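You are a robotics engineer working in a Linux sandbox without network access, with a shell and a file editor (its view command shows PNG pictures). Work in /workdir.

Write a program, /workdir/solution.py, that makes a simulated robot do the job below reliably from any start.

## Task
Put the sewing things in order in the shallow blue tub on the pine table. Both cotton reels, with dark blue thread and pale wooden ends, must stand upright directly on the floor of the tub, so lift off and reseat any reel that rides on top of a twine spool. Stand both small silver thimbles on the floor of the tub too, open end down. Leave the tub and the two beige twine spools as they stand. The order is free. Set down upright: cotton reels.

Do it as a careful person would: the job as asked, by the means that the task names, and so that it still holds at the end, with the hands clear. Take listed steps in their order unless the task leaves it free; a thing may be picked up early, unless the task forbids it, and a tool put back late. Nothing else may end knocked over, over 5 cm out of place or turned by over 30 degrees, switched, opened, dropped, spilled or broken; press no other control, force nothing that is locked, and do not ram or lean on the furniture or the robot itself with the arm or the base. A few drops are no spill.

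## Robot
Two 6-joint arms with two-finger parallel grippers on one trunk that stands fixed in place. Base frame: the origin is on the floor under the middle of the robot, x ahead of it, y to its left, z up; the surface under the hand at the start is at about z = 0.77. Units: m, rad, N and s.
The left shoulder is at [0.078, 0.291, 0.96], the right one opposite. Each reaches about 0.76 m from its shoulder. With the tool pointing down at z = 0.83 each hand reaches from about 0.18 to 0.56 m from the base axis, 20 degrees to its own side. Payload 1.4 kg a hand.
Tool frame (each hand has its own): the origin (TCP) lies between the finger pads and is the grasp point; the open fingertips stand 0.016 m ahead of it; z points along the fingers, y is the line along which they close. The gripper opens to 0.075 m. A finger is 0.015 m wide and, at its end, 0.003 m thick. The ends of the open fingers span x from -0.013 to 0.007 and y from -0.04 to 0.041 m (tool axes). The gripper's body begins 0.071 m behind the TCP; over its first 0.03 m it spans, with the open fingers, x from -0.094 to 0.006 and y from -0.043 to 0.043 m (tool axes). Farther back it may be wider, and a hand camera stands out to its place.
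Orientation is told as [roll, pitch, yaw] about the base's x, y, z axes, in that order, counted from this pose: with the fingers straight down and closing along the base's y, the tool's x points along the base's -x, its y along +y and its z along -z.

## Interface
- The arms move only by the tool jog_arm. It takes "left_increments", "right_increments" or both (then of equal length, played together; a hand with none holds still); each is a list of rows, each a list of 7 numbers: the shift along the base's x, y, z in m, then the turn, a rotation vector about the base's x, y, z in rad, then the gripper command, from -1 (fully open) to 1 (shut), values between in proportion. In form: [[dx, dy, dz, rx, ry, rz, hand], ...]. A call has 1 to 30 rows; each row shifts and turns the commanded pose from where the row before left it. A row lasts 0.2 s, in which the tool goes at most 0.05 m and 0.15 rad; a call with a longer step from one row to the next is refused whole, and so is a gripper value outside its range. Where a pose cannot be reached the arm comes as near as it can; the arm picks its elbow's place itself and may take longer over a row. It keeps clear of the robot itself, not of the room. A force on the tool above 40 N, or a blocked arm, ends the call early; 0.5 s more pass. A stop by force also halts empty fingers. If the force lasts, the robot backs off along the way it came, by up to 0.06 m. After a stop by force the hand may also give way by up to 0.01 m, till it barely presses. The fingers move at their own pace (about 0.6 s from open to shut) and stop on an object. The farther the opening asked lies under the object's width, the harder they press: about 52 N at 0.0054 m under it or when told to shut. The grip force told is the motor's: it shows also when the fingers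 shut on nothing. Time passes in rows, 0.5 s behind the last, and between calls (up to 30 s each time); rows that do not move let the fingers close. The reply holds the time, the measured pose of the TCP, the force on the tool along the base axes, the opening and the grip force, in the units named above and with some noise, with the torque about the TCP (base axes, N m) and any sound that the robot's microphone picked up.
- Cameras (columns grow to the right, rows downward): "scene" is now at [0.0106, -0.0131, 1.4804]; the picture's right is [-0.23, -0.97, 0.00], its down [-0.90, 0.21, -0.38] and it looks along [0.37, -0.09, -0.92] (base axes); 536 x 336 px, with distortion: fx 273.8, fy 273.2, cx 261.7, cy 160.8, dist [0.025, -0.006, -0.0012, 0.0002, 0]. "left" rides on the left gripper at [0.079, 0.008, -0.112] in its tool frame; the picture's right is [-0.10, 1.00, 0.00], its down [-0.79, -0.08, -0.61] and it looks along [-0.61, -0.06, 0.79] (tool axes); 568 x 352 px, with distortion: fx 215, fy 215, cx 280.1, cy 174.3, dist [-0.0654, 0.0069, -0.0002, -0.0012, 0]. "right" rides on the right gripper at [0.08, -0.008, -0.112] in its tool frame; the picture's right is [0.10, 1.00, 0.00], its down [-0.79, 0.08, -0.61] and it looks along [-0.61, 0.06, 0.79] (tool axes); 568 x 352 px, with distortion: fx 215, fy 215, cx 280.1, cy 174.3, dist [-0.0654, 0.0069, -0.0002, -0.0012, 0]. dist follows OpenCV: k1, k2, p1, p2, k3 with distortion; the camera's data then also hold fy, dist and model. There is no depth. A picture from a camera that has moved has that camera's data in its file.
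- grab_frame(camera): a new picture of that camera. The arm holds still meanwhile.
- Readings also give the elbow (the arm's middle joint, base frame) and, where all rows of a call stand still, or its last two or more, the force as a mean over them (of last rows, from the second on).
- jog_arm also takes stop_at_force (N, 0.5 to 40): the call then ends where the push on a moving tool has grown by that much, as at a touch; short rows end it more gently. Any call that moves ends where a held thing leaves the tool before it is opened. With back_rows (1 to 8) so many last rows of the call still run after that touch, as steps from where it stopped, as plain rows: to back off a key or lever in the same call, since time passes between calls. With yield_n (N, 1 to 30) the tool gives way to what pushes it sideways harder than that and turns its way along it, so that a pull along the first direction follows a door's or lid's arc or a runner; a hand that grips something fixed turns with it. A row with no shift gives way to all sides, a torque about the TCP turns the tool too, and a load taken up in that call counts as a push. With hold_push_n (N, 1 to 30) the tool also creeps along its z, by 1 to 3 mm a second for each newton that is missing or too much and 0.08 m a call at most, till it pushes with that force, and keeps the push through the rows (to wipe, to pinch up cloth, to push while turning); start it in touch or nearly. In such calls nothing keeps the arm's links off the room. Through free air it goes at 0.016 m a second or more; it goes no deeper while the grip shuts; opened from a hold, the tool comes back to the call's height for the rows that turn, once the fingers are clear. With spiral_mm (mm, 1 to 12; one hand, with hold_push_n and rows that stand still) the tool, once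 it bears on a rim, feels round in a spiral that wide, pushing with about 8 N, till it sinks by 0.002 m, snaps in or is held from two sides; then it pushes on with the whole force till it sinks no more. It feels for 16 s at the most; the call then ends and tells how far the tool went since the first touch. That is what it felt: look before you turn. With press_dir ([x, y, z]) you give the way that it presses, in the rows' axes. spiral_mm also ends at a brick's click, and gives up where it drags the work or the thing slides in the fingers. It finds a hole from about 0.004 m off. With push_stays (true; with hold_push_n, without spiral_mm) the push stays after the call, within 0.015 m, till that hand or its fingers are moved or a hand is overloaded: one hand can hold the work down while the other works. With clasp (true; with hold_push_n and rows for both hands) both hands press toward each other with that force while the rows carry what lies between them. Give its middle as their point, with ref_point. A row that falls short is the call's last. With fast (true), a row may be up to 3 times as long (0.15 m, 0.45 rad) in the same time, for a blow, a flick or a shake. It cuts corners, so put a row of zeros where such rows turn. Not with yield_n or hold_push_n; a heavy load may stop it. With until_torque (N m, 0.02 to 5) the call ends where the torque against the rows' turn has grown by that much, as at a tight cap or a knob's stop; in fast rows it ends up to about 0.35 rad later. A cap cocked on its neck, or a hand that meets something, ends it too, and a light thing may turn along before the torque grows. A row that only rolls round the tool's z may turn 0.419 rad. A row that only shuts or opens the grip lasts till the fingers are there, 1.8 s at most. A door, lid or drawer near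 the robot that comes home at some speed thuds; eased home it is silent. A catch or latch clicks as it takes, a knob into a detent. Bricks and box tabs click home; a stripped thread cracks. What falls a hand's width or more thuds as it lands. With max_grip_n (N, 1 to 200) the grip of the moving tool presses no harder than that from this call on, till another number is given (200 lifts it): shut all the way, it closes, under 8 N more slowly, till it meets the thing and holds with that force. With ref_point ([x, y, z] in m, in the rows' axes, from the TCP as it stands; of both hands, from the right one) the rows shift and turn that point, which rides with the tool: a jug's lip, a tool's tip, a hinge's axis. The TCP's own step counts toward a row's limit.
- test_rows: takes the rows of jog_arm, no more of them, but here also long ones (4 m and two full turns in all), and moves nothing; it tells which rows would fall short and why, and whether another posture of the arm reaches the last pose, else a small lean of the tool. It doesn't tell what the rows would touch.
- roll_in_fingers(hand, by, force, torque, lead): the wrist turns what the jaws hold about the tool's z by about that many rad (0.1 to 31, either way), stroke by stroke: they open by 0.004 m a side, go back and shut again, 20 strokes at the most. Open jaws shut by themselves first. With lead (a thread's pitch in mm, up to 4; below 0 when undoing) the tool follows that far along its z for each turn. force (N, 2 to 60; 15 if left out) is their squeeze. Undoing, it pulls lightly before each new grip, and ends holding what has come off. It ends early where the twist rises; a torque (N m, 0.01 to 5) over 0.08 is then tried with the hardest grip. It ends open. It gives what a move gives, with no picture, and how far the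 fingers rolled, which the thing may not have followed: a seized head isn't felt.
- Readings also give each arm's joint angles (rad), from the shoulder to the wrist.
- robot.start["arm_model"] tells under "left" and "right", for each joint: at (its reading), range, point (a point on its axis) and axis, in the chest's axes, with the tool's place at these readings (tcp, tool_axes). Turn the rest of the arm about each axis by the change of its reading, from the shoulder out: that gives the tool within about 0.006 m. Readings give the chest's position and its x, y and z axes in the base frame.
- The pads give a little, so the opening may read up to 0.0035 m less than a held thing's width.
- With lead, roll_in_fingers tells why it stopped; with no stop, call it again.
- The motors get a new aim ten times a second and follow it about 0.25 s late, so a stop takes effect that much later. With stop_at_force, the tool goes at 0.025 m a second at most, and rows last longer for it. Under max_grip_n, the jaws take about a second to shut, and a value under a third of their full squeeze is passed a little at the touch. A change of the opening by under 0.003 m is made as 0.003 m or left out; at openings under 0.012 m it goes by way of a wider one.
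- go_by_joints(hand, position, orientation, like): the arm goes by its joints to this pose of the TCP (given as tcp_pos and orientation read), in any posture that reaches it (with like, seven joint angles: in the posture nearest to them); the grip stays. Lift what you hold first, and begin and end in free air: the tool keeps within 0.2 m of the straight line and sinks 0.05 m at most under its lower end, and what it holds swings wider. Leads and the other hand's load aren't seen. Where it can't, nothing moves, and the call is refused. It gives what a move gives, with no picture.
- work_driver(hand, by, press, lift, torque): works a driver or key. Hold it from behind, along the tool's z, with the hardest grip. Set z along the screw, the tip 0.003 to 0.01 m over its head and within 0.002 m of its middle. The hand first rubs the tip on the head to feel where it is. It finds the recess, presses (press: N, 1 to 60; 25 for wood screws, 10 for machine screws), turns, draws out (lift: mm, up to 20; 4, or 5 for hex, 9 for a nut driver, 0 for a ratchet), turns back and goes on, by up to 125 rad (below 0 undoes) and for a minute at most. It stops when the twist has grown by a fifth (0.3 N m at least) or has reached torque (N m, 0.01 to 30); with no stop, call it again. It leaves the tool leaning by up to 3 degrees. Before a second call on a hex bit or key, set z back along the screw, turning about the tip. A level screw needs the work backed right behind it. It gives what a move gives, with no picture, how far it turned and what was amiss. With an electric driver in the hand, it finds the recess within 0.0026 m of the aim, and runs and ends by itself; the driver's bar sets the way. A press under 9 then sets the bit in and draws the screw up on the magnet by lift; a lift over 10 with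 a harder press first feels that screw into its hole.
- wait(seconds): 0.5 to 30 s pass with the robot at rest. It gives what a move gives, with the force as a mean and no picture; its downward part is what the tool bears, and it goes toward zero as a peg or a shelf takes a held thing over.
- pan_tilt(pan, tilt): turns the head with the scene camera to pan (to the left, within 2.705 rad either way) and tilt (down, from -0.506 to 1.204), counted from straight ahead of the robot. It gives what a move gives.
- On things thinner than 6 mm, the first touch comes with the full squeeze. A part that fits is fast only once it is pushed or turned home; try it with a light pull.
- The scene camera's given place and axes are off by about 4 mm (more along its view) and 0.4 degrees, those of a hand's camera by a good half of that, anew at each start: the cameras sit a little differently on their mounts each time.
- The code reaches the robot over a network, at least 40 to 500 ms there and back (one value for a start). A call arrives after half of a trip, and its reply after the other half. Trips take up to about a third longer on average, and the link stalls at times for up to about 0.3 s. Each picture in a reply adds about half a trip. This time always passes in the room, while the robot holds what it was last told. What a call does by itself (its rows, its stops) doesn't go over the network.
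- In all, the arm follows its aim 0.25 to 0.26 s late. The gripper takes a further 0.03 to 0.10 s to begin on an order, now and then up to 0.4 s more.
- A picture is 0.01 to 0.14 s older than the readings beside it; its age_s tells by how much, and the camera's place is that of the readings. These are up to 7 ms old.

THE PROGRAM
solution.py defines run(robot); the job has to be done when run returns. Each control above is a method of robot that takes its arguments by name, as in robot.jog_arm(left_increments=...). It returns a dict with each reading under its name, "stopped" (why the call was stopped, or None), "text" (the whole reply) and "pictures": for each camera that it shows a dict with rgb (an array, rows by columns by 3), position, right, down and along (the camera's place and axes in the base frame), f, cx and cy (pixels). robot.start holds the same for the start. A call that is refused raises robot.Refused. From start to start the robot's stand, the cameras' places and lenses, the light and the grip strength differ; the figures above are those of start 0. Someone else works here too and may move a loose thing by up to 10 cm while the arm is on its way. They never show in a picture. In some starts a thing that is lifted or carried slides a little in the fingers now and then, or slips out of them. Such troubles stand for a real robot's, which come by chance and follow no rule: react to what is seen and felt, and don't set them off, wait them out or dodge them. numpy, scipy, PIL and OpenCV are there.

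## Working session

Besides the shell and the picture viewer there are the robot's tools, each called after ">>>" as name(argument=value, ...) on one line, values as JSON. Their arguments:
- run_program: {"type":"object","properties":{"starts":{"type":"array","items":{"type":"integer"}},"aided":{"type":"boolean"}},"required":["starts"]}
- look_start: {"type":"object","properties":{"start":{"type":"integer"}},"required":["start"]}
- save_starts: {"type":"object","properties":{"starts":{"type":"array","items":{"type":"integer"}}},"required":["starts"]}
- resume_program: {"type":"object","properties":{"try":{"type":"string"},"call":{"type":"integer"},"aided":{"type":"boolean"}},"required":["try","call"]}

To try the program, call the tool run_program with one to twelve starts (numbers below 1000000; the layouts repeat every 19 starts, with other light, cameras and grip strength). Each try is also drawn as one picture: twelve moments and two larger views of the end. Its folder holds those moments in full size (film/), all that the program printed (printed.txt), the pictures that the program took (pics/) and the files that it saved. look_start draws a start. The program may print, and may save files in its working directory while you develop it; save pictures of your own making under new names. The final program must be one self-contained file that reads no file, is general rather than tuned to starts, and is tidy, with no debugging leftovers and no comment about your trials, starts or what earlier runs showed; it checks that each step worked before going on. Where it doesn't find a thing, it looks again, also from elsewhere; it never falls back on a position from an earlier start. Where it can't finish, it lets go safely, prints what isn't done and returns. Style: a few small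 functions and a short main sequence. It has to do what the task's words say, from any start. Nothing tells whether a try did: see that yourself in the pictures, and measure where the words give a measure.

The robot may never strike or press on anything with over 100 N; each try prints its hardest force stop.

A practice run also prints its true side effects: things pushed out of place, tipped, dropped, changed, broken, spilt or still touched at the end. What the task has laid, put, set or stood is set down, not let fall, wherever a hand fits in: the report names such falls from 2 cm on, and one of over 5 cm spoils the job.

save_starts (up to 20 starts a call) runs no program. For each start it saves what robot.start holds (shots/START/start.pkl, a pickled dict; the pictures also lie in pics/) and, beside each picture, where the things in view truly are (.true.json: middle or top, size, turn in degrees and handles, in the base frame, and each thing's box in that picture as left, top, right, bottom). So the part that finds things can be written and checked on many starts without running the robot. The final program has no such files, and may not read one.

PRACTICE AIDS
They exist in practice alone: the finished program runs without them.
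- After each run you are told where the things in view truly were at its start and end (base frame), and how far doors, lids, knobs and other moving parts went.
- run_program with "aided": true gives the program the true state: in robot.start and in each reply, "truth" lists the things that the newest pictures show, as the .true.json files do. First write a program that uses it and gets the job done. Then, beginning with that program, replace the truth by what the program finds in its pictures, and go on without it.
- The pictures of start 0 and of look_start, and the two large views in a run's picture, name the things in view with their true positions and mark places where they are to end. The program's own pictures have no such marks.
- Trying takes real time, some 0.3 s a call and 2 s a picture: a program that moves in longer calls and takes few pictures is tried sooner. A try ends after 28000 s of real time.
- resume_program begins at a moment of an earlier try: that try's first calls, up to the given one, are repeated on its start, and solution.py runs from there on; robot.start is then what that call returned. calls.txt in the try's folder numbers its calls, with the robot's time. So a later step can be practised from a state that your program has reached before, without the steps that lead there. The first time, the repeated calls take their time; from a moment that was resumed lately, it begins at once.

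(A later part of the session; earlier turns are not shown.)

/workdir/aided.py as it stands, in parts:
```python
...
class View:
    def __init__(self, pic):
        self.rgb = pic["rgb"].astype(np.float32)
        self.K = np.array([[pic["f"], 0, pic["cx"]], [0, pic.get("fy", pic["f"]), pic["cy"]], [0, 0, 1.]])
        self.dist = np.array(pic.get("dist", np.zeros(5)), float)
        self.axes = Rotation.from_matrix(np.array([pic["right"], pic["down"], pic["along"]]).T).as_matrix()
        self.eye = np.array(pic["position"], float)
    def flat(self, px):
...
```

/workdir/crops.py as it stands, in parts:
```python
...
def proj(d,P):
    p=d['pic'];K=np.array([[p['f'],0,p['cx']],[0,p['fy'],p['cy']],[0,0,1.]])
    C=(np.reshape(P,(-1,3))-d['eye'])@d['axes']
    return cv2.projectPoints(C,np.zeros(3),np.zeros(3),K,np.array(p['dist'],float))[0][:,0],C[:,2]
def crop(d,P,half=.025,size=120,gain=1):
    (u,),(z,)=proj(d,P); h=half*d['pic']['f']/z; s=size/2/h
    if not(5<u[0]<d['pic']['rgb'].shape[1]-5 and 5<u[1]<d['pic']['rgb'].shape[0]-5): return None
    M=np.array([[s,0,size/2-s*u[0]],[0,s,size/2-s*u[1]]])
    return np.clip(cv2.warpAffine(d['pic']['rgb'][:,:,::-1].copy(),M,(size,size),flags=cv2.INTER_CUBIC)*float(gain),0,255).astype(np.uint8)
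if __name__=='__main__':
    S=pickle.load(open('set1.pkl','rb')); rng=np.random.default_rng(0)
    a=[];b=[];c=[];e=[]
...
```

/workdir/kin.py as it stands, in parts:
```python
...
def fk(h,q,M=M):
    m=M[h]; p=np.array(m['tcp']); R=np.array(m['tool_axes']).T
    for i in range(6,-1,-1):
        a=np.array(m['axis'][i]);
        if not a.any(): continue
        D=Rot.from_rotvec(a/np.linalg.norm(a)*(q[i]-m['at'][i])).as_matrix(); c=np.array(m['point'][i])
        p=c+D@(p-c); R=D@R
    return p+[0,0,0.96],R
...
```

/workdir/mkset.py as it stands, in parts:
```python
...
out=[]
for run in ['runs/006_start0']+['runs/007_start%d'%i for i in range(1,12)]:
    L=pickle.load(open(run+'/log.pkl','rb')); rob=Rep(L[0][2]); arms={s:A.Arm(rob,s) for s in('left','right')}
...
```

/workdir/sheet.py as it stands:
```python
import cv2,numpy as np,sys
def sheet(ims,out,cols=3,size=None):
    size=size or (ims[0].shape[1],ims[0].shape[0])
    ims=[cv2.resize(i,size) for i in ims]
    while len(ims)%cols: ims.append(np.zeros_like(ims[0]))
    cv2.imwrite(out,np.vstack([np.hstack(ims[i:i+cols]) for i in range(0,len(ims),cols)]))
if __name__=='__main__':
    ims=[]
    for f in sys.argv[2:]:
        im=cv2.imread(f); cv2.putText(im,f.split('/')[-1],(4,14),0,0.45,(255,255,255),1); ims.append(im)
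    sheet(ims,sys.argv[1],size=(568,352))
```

View /workdir/view/a.png

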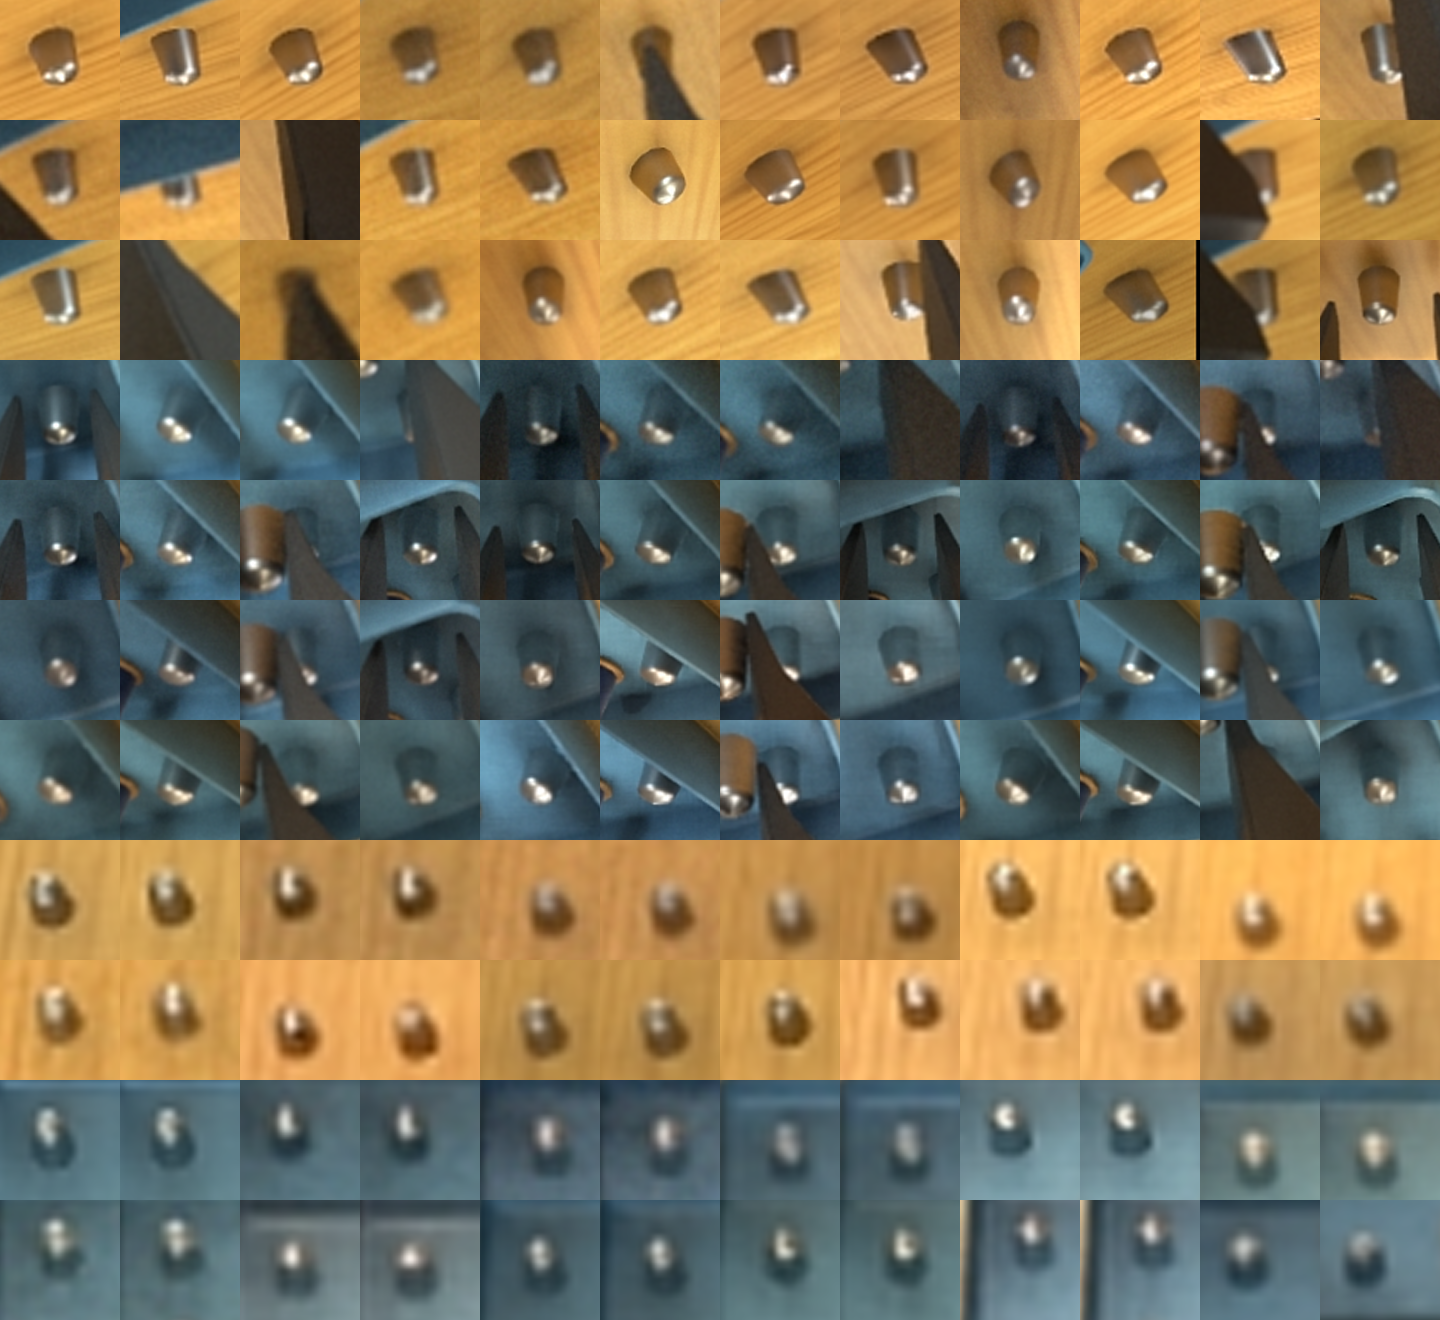

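```bash
cd /workdir && python3 - <<'E'
import pickle,numpy as np,cv2
from crops import *
S=pickle.load(open('set1.pkl','rb'))
rows=[]
for run in ['runs/007_start%d'%i for i in (2,6,11,3,8,9)]:
    row=[]
    for d in S:
        if d['run']==run and d['cam']!='scene' and .008<d['gap']<.029:
            x=278
            im=d['pic']['rgb'][115:205,x-36:x+36,::-1].copy(); im=cv2.resize(im,(96,120),interpolation=cv2.INTER_CUBIC)
            im=np.clip(im*1.3,0,255).astype(np.uint8)
            cv2.putText(im,'%s:%d'%(run[14:],d['i']),(2,10),0,.35,(255,255,255),1); row.append(im)
    rows+=(row+[np.zeros_like(row[0])]*20)[:20]
a=[r for k,r in enumerate(rows) if k%20<10]; b=[r for k,r in enumerate(rows) if k%20>=10]
sheet(a+b,'view/a.png',cols=10,size=(120,140))
E
```

```text
(no output)
```

View /workdir/view/a.png

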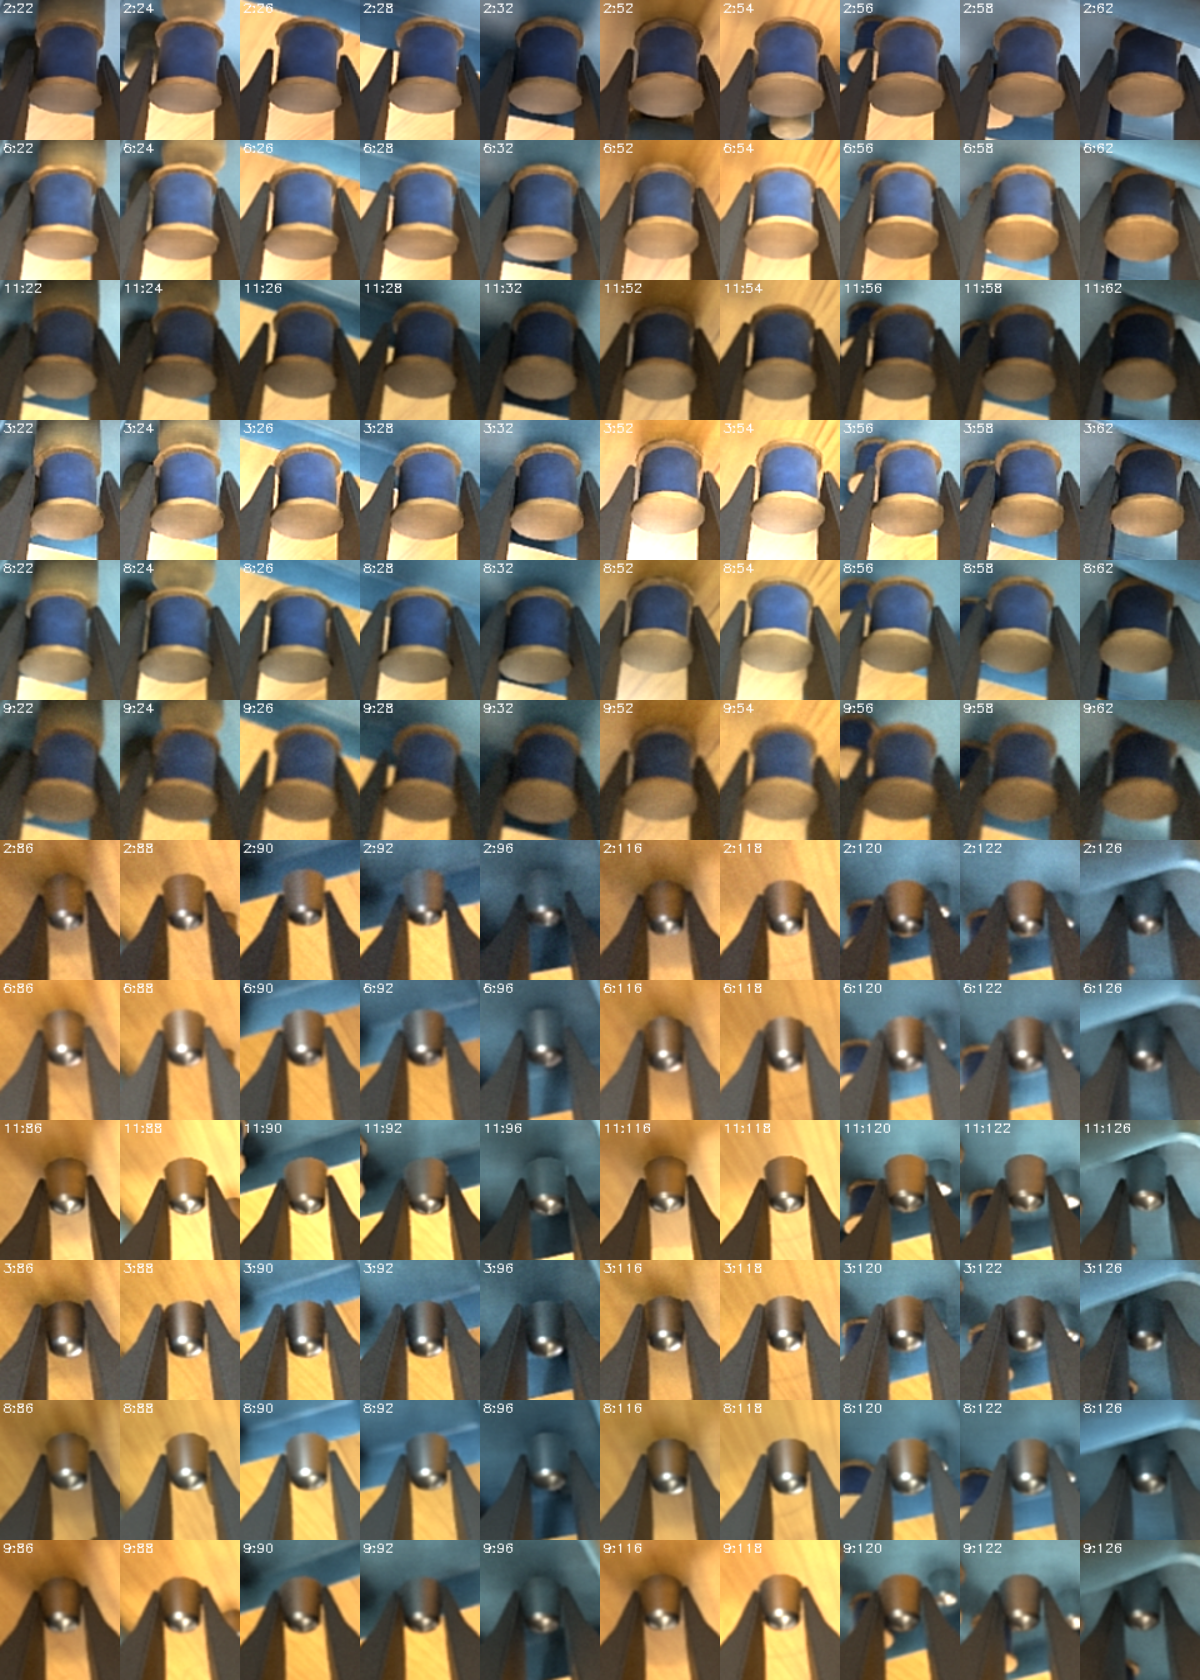

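```bash
cd /workdir && python3 - <<'E'
import pickle,numpy as np,cv2
from crops import *
S=pickle.load(open('set1.pkl','rb'))
ims=[]
for run in ['runs/007_start%d'%i for i in (1,2,5,7)]:
    d=[d for d in S if d['run']==run and d['cam']=='scene'][0]
    im=cv2.resize(d['pic']['rgb'][:,:,::-1].copy(),None,fx=1.5,fy=1.5,interpolation=cv2.INTER_CUBIC)
    for x in np.arange(.1,.81,.1):
        for y in np.arange(-.4,.41,.1):
            u=proj(d,[x,y,.77])[0][0]*1.5
            cv2.circle(im,(int(u[0]),int(u[1])),2,(0,0,255) if abs(x-.3)>.01 else (0,255,0),-1)
    ims.append(im); print(d['eye'],d['pic']['f'],d['mid'])
sheet(ims,'view/a.png',cols=2)
a=[];b=[]
for d in S:
    for t in d['truth']:
        if t['name']=='cotton reel':
            if d['cam']!='scene' and d['gap']<.029 and np.linalg.norm(d['pos']-t['centre'])<.03: continue
            im=crop(d,t['centre'],half=.035)
            if im is not None: (a if d['cam']=='scene' else b).append(im)
pick=lambda l,n:[l[i] for i in np.linspace(0,len(l)-1,n).astype(int)]
sheet(pick(a,48)+pick(b,60),'view/b.png',cols=12)
E
```

```text
[2.1200e-02 1.0000e-04 1.4884e+00] 217.5 [ 0.4  -0.01  0.  ]
[ 2.1100e-02 -1.0000e-04  1.4883e+00] 277.8 [ 0.5  -0.01  0.  ]
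[0.021  0.     1.4881] 280.3 [ 0.4  -0.01  0.  ]
[2.1000e-02 1.0000e-04 1.4881e+00] 226.3 [ 0.45 -0.01  0.  ]
```

View /workdir/view/a.png

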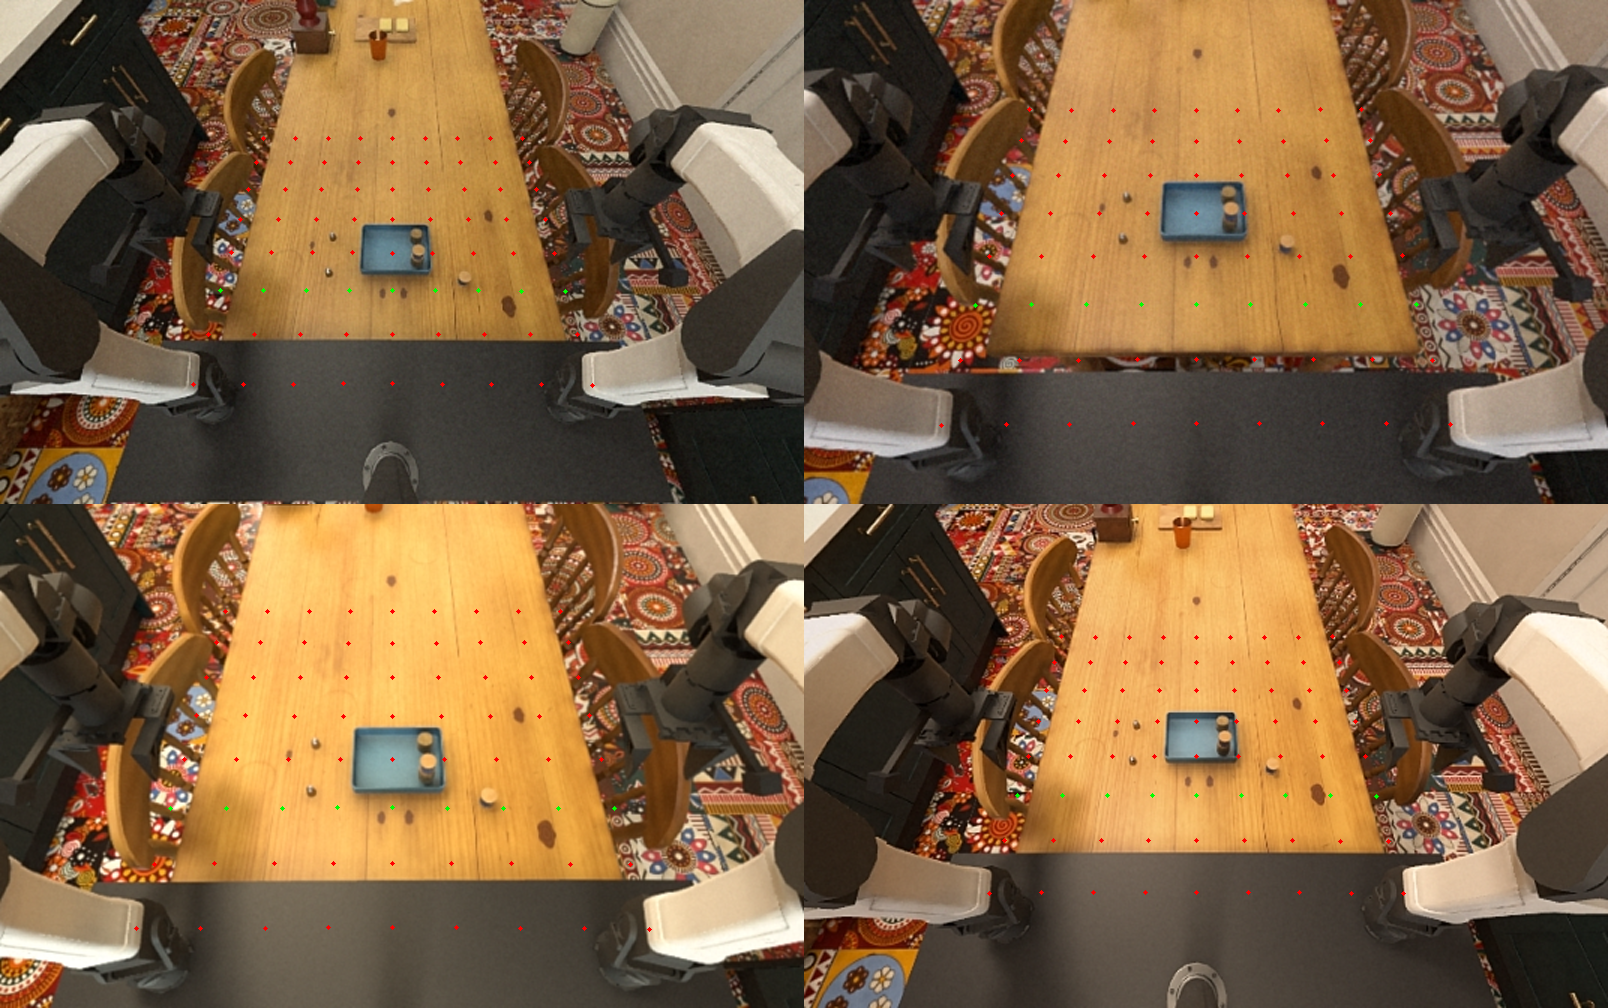

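View /workdir/view/b.png

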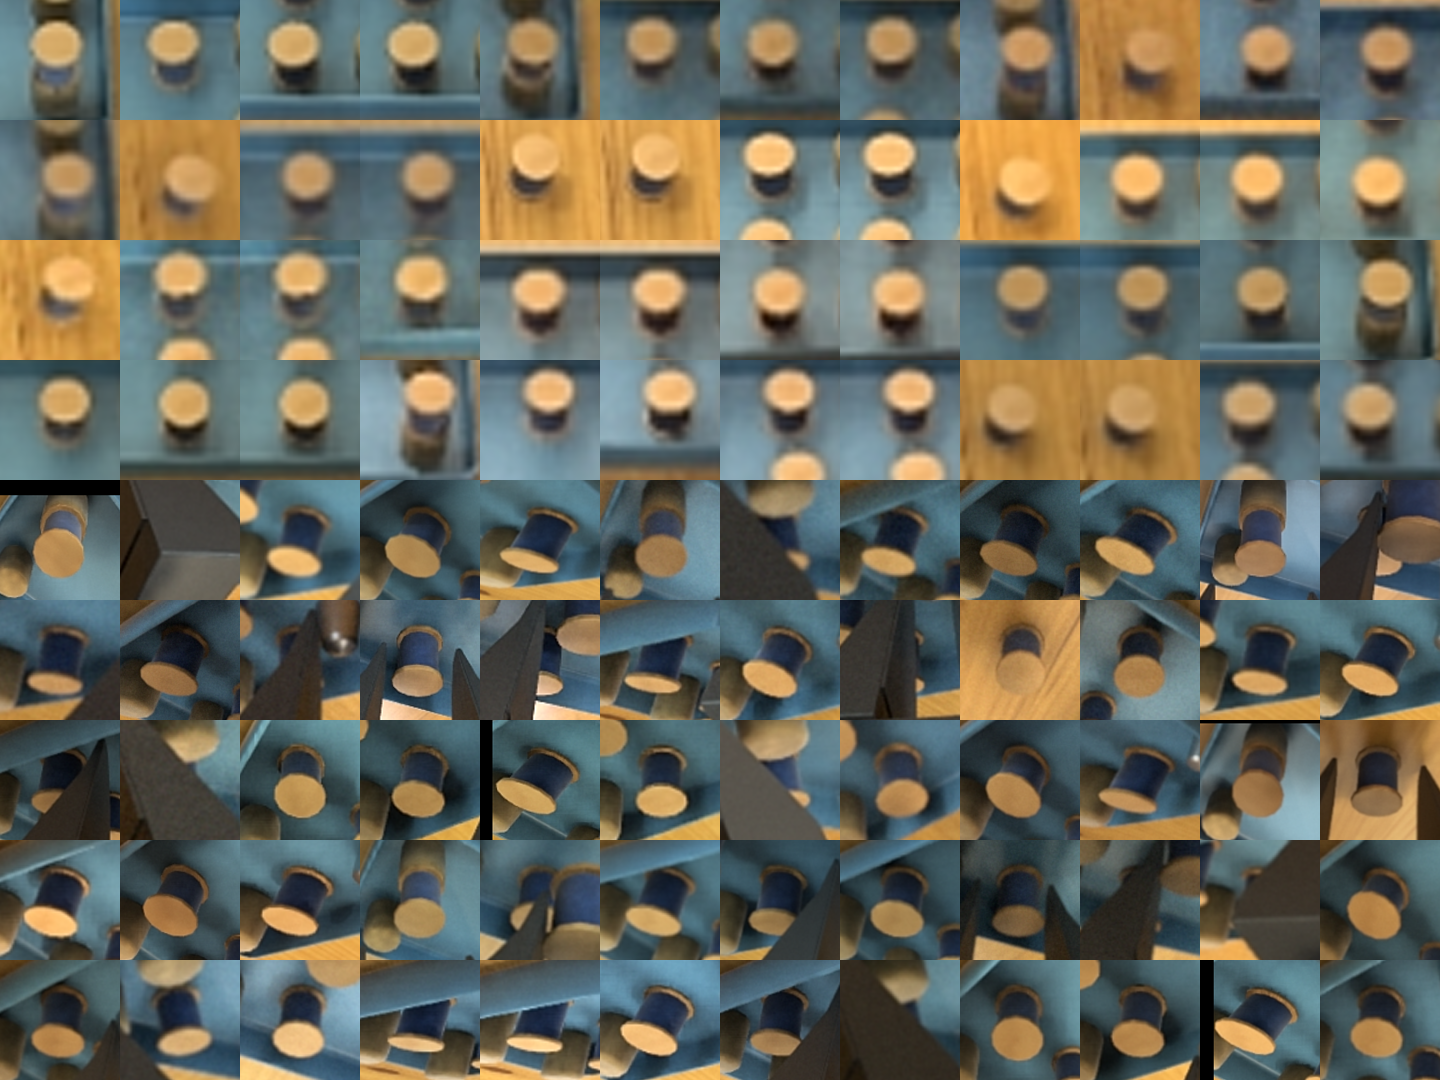

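```bash
cd /workdir && python3 - <<'E'
import pickle,numpy as np
np.set_printoptions(suppress=True,precision=4,linewidth=200)
for s in (0,5):
  M=pickle.load(open(f'shots/{s}/start.pkl','rb'))['arm_model']
  for k,v in M['right'].items(): print(k,np.array(v).tolist())
import kin
m=kin.M['right']
def pts(q):
    from scipy.spatial.transform import Rotation as Rot
    P=np.array(m['point']+[m['tcp']],float);A=np.array(m['axis'],float)
    for i in range(6,-1,-1):
        if not A[i].any(): continue
        D=Rot.from_rotvec(A[i]/np.linalg.norm(A[i])*(q[i]-m['at'][i])).as_matrix(); P[i+1:]=P[i]+(P[i+1:]-P[i])@D.T; A[i+1:]=A[i+1:]@D.T
    return P+[0,0,.96],A
for q in ([0,0,0,np.pi/2,0,np.pi/2,0],[0,0,0,0,0,np.pi/2,0]):
    P,A=pts(q); print(np.c_[P[:7],A],P[7]); print(kin.fk('right',q)[1])
E
```

```text
at [0.57282, 0.32306, 0.0, 1.4947, 1.31755, 1.57202, 0.56898]
range [[-2.58309, 3.01942], [-1.53589, 2.05949], [0.0, 0.0], [0.03491, 3.05433], [-1.53589, 1.53589], [0.03491, 3.10669], [-2.05949, 2.05949]]
point [[0.06, -0.3, -0.0409], [0.0768, -0.2891, 0.0], [0.0768, -0.2891, 0.0], [0.1472, -0.2437, 0.2503], [0.3592, -0.107, 0.2487], [0.3928, -0.0854, 0.1749], [0.3598, -0.1067, 0.1394]]
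axis [[0.0, 0.0, 1.0], [-0.542, 0.8404, 0.0], [0.0, 0.0, 0.0], [-0.542, 0.8404, 0.0], [-0.542, 0.8404, 0.0], [-0.8403, -0.542, -0.0064], [0.0061, 0.0024, -1.0]]
slides [False, False, False, False, False, False, False]
tcp [0.3166, -0.1065, 0.0081]
tool_axes [[-1.0, -0.0038, -0.0061], [-0.0038, 1.0, 0.0024], [0.0061, 0.0024, -1.0]]
at [0.54524, 0.27262, 0.0, 1.55945, 1.29835, 1.56067, 0.54315]
range [[-2.58309, 3.01942], [-1.53589, 2.05949], [0.0, 0.0], [0.03491, 3.05433], [-1.53589, 1.53589], [0.03491, 3.10669], [-2.05949, 2.05949]]
point [[0.06, -0.3, -0.0409], [0.0771, -0.2896, 0.0], [0.0771, -0.2896, 0.0], [0.1379, -0.2527, 0.2542], [0.3535, -0.122, 0.2489], [0.388, -0.1011, 0.1754], [0.3544, -0.121, 0.1396]]
axis [[0.0, 0.0, 1.0], [-0.5186, 0.855, 0.0], [0.0, 0.0, 0.0], [-0.5186, 0.855, 0.0], [-0.5186, 0.855, 0.0], [-0.855, -0.5185, -0.0112], [0.0043, 0.0145, -0.9999]]
slides [False, False, False, False, False, False, False]
tcp [0.311, -0.1192, 0.0085]
tool_axes [[-1.0, -0.002, -0.0044], [-0.002, 0.9999, 0.0145], [0.0043, 0.0145, -0.9999]]
[[ 0.06   -0.3     0.9191  0.      0.      1.    ]
 [ 0.08   -0.2999  0.96    0.      1.      0.    ]
 [ 0.08   -0.2999  0.96    0.      0.      0.    ]
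 [ 0.08   -0.2999  1.2239  0.      1.     -0.    ]
 [ 0.325  -0.3     1.2841  0.      1.     -0.    ]
 [ 0.399  -0.3     1.3235  0.0001 -0.0001 -1.    ]
 [ 0.4343 -0.3     1.284   1.     -0.0001  0.0001]] [ 0.5653 -0.3     1.2401]
[[ 0.0001  0.0001  1.    ]
 [ 0.      1.     -0.0001]
 [-1.      0.      0.0001]]
[[ 0.06   -0.3     0.9191  0.      0.      1.    ]
 [ 0.08   -0.2999  0.96    0.      1.      0.    ]
 [ 0.08   -0.2999  0.96    0.      0.      0.    ]
 [ 0.08   -0.2999  1.2239  0.      1.     -0.    ]
 [ 0.0199 -0.3     1.4689  0.      1.     -0.    ]
 [-0.0196 -0.3     1.543   1.     -0.0001  0.0001]
 [ 0.0199 -0.3     1.5782 -0.0001 -0.0001  1.    ]] [ 0.0639 -0.3     1.7093]
[[ 1.     -0.     -0.0001]
 [-0.      1.     -0.0001]
 [ 0.0001  0.      1.    ]]
```

```bash
cd /workdir && python3 - <<'E'
# zoomed sharp examples to read the profiles from
import pickle,numpy as np,cv2
from crops import *
S=pickle.load(open('set1.pkl','rb'))
def best(name,n,half):
    L=[]
    for d in S:
        if d['cam']=='scene' or d['gap']<.029: continue
        for t in d['truth']:
            if t['name']==name:
                (u,),(z,)=proj(d,t['centre'])
                if 150<u[0]<420 and 30<u[1]<170 and d['run'][-2:] in('t3','t4','t0','t8'): L.append((z,d,t))
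    L.sort(key=lambda x:x[0]); 
    return [crop(d,t['centre'],half=half,size=300,gain=1.2) for z,d,t in L[:n*3:3]]
sheet(best('thimble',10,.02)+best('cotton reel',5,.028)+best('twine spool',5,.032),'view/a.png',cols=5)
E
```

```text
(no output)
```

View /workdir/view/a.png

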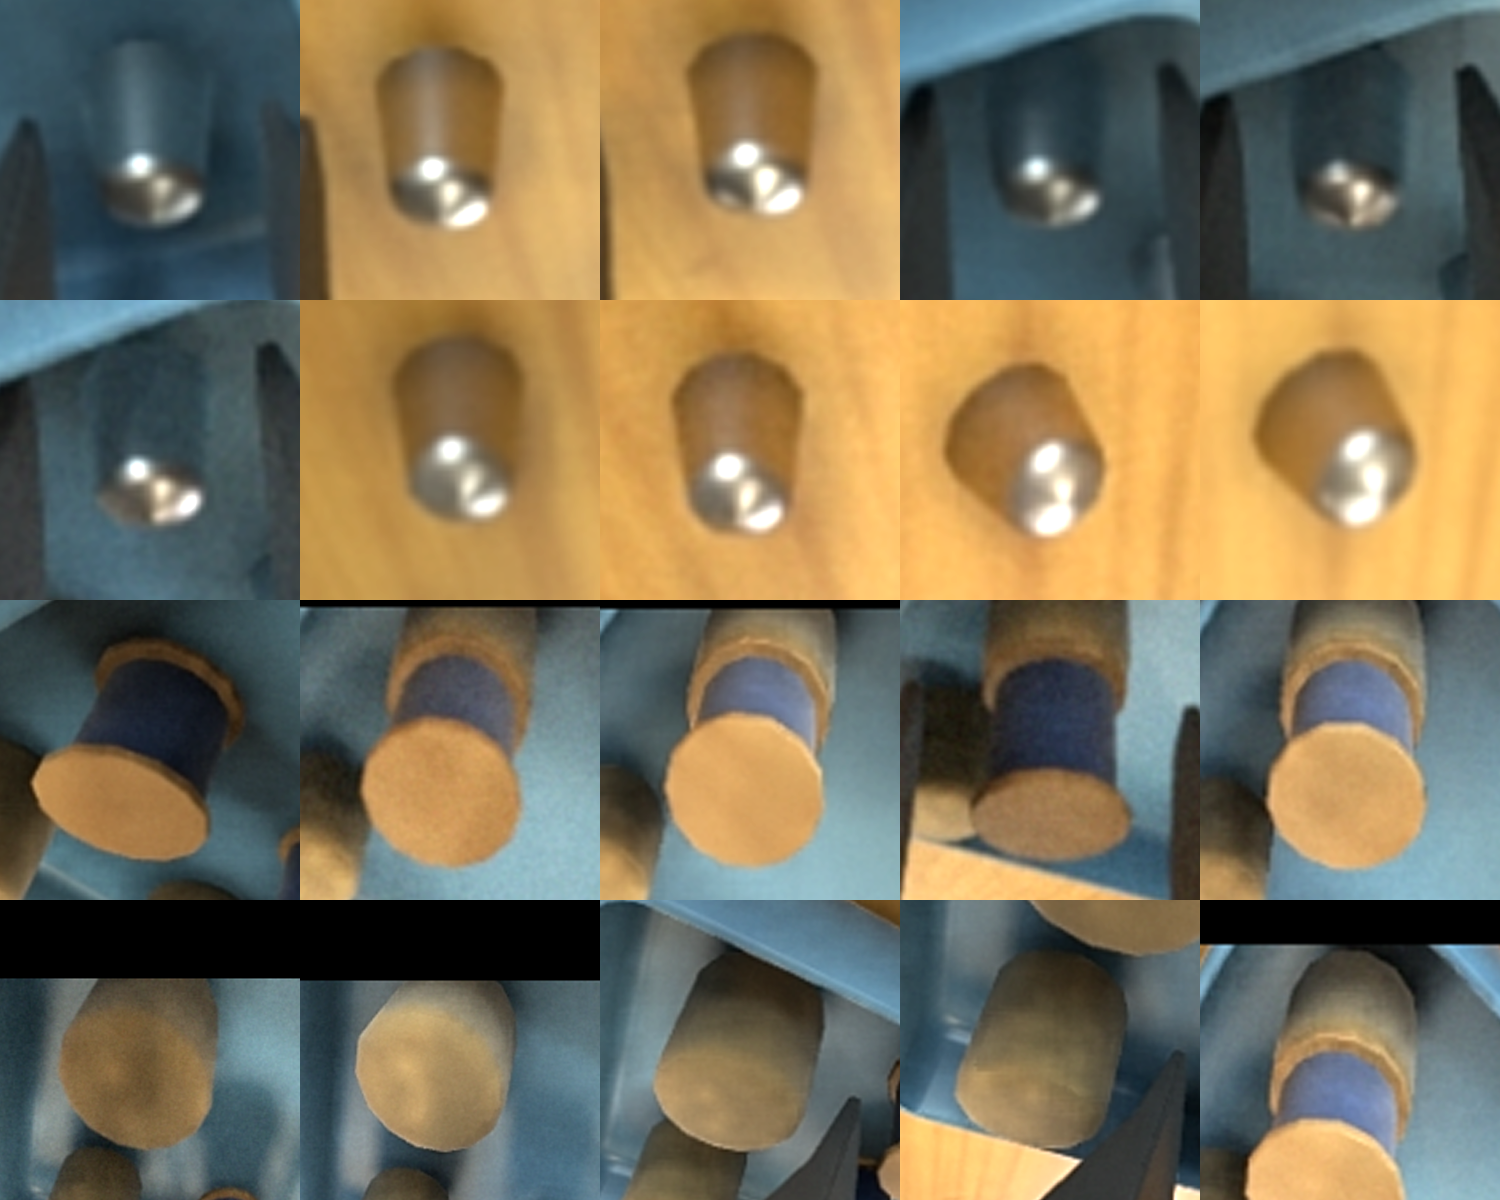

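```bash
cd /workdir && cat > vis.py <<'E'
import cv2, numpy as np
from collections import namedtuple
from scipy.spatial.transform import Rotation
TABLE, FLOOR, RIM, SPOOL_TOP = 0.770, 0.774, 0.800, 0.810
UP = np.array([0., 0., 1.])
def unit(v): return v / (np.linalg.norm(v, axis=-1, keepdims=True) + 1e-12)

class View:
    def __init__(self, pic):
        self.rgb = cv2.GaussianBlur(pic["rgb"].astype(np.float32), (0, 0), .7)
        self.K = np.array([[pic["f"], 0, pic["cx"]], [0, pic.get("fy", pic["f"]), pic["cy"]], [0, 0, 1.]])
        self.dist = np.array(pic.get("dist", np.zeros(5)), float)
        self.axes = Rotation.from_matrix(np.array([pic["right"], pic["down"], pic["along"]]).T).as_matrix()
        self.eye = np.array(pic["position"], float)
    def pixels(self, points):
        p = ((points - self.eye) @ self.axes).astype(np.float32)
        x, y = (np.clip(p[..., i] / np.maximum(p[..., 2], .01), -2, 2) for i in (0, 1))
        k1, k2, p1, p2, k3 = self.dist.astype(np.float32); q = x * x + y * y
        bulge = 1 + q * (k1 + q * (k2 + q * k3)) + 2 * (p1 * y + p2 * x)
        return np.stack([x * bulge + p2 * q, y * bulge + p1 * q], -1) * np.float32(self.K.diagonal()[:2]) + np.float32(self.K[:2, 2])
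    def colours(self, points):
        return cv2.remap(self.rgb, self.pixels(points), None, cv2.INTER_LINEAR, borderMode=cv2.BORDER_REPLICATE)

def arc(height, radius, half, outward):
    t = np.radians(np.linspace(20, 160, 6)); c, s = np.cos(t), np.sin(t)
    return np.c_[radius * c, half * radius * s, np.full(6, height), c, half * s, outward * s]
def flanks(low, high):
    h, r = np.linspace(low, high, 4).T
    return np.vstack([np.c_[s * r, 0 * r, h, s + 0 * r, 0 * r, 0 * r] for s in (1, -1)])
def patch(heights, radius):
    return np.array([[radius * np.cos(t), radius * np.sin(t), h] for h in heights for t in np.radians([55, 90, 125])])
def disc(height, radius):
    return np.array([[0, 0, height]] + [[radius * np.cos(t), radius * np.sin(t), height] for t in np.arange(6) * np.pi / 3])
Kind = namedtuple("Kind", "name radius half edges body top")
REEL = Kind("cotton reel", .0145, .016, np.vstack([arc(.016, .0142, -1, 1), arc(.014, .0142, 1, -1), arc(-.014, .0112, 1, -1), flanks((-.012, .0112), (.001, .0112))]), patch((-.010, -.005), .0112), disc(.016, .008))
THIMBLE = Kind("thimble", .0095, .011, np.vstack([arc(.009, .0068, -1, 1), arc(-.011, .009, 1, -1), flanks((-.010, .0089), (.008, .0069))]), patch((-.007, -.002), .0083), disc(.010, .004))
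SPOOL = Kind("twine spool", .015, .018, np.vstack([arc(.018, .014, -1, 1), arc(-.018, .014, 1, -1), flanks((-.014, .0145), (.014, .0145))]), patch((-.008, .002), .0145), disc(.018, .008))

def probe(view, kind, centres, axis, blur):
    sight = view.eye - centres
    side = unit(np.cross(axis, sight)); near = np.cross(side, axis)
    facing = np.sign((axis * sight).sum(-1, keepdims=True))
    frame = np.stack([side, near * facing, np.broadcast_to(axis, side.shape)], 1) if kind is THIMBLE else np.stack([side, near, axis * facing], 1)
    step = kind.edges[:, 3:] * max(blur, 1.2 * np.linalg.norm(sight[0]) / view.K[0, 0])
    return [view.colours(centres[:, None] + p @ frame) for p in (kind.edges[:, :3] - step, kind.edges[:, :3] + step, kind.body, kind.top)]
def outline(inner, outer):
    d = np.linalg.norm(inner - outer, axis=-1) / (np.linalg.norm(inner + outer, axis=-1) / 2 + 20)
    return (d / (d + .3)).mean(-1)
def grid(*ranges): return np.stack(np.meshgrid(*ranges, indexing="ij"), -1).reshape(-1, len(ranges))
def climb(score, x, steps):
    for s in steps:
        c = x + grid(*[np.arange(-3, 4)] * len(x)) * s; v = score(c); x = c[v.argmax()]
    return x, v.max()
E
cat > t10.py <<'E'
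import pickle,numpy as np,cv2
from vis import *
from scipy.ndimage import maximum_filter
np.set_printoptions(suppress=True,precision=2,linewidth=200)
S=pickle.load(open('set1.pkl','rb')); rows=[]
for n,d in enumerate(S):
    if d['cam']=='scene' or d['gap']<.029: continue
    v=View(d['pic']); v.eye,v.axes=d['eye'],d['axes']
    xs=np.arange(-.14,.14,.002)+d['mid'][0]; ys=np.arange(-.24,.24,.002)+d['mid'][1]
    G=grid(xs,ys); u=v.pixels(np.c_[G,np.full(len(G),.785)]); ok=(u[:,0]>30)&(u[:,0]<538)&(u[:,1]>15)&(u[:,1]<190)&(np.linalg.norm(np.c_[G,np.full(len(G),.785)]-v.eye,axis=1)<.31)
    if not ok.any(): continue
    ins=(abs(G-d['mid'][:2])<[.06,.08]).all(1)
    for kind,base in ((REEL,None),(THIMBLE,None),(SPOOL,FLOOR),(REEL,SPOOL_TOP)):
        z=(np.where(ins,FLOOR,TABLE) if base is None else np.full(len(G),base))+kind.half
        k=ok&(ins if base else True)
        if not k.any(): continue
        C=np.c_[G,z]; s=np.zeros(len(G)); s[k]=outline(*probe(v,kind,C[k],UP,.0018)[:2]); M=s.reshape(len(xs),-1)
        pk=np.flatnonzero(((M==maximum_filter(M,7))&(M>.2)).ravel()); pk=pk[np.argsort(-s[pk])][:12]
        for i in pk:
            x,sc=climb(lambda c:outline(*probe(v,kind,np.c_[c,np.full(len(c),z[i])],UP,0)[:2]),G[i],(.0007,.0002))
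            c=np.r_[x,z[i]]; T=[t for t in d['truth'] if t['name']==kind.name]
            e=min([c-t['centre'] for t in T],key=np.linalg.norm) if T else np.ones(3)
            rows.append(dict(n=n,kind=kind.name,base=base,c=c,e=e,score=sc,p=[q[0] for q in probe(v,kind,c[None],UP,0)],inside=ins[i],u=v.pixels(c),dist=np.linalg.norm(c-v.eye)))
pickle.dump(rows,open('rows.pkl','wb'))
for k in ('cotton reel','thimble','twine spool'):
  for ins in (False,True):
    R=[r for r in rows if r['kind']==k and r['inside']==ins]; t=np.array([np.linalg.norm(r['e'])<.008 for r in R]); s=np.array([r['score'] for r in R])
    if t.any(): print(k,ins,t.sum(),'true',np.percentile(s[t],[0,5,25,50,95]),'false',np.percentile(s[~t],[50,95,99,100]))
E
time python3 t10.py
```

```text
cotton reel False 48 true [0.38 0.39 0.41 0.43 0.55] false [0.32 0.44 0.47 0.5 ]
cotton reel True 397 true [0.37 0.47 0.53 0.59 0.68] false [0.36 0.46 0.51 0.57]
thimble False 241 true [0.33 0.43 0.46 0.49 0.56] false [0.38 0.49 0.57 0.63]
thimble True 80 true [0.32 0.33 0.38 0.42 0.47] false [0.4  0.52 0.58 0.62]
twine spool True 423 true [0.27 0.36 0.44 0.49 0.59] false [0.35 0.49 0.53 0.56]
real	1m7.405s
user	1m0.689s
sys	0m4.427s
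```

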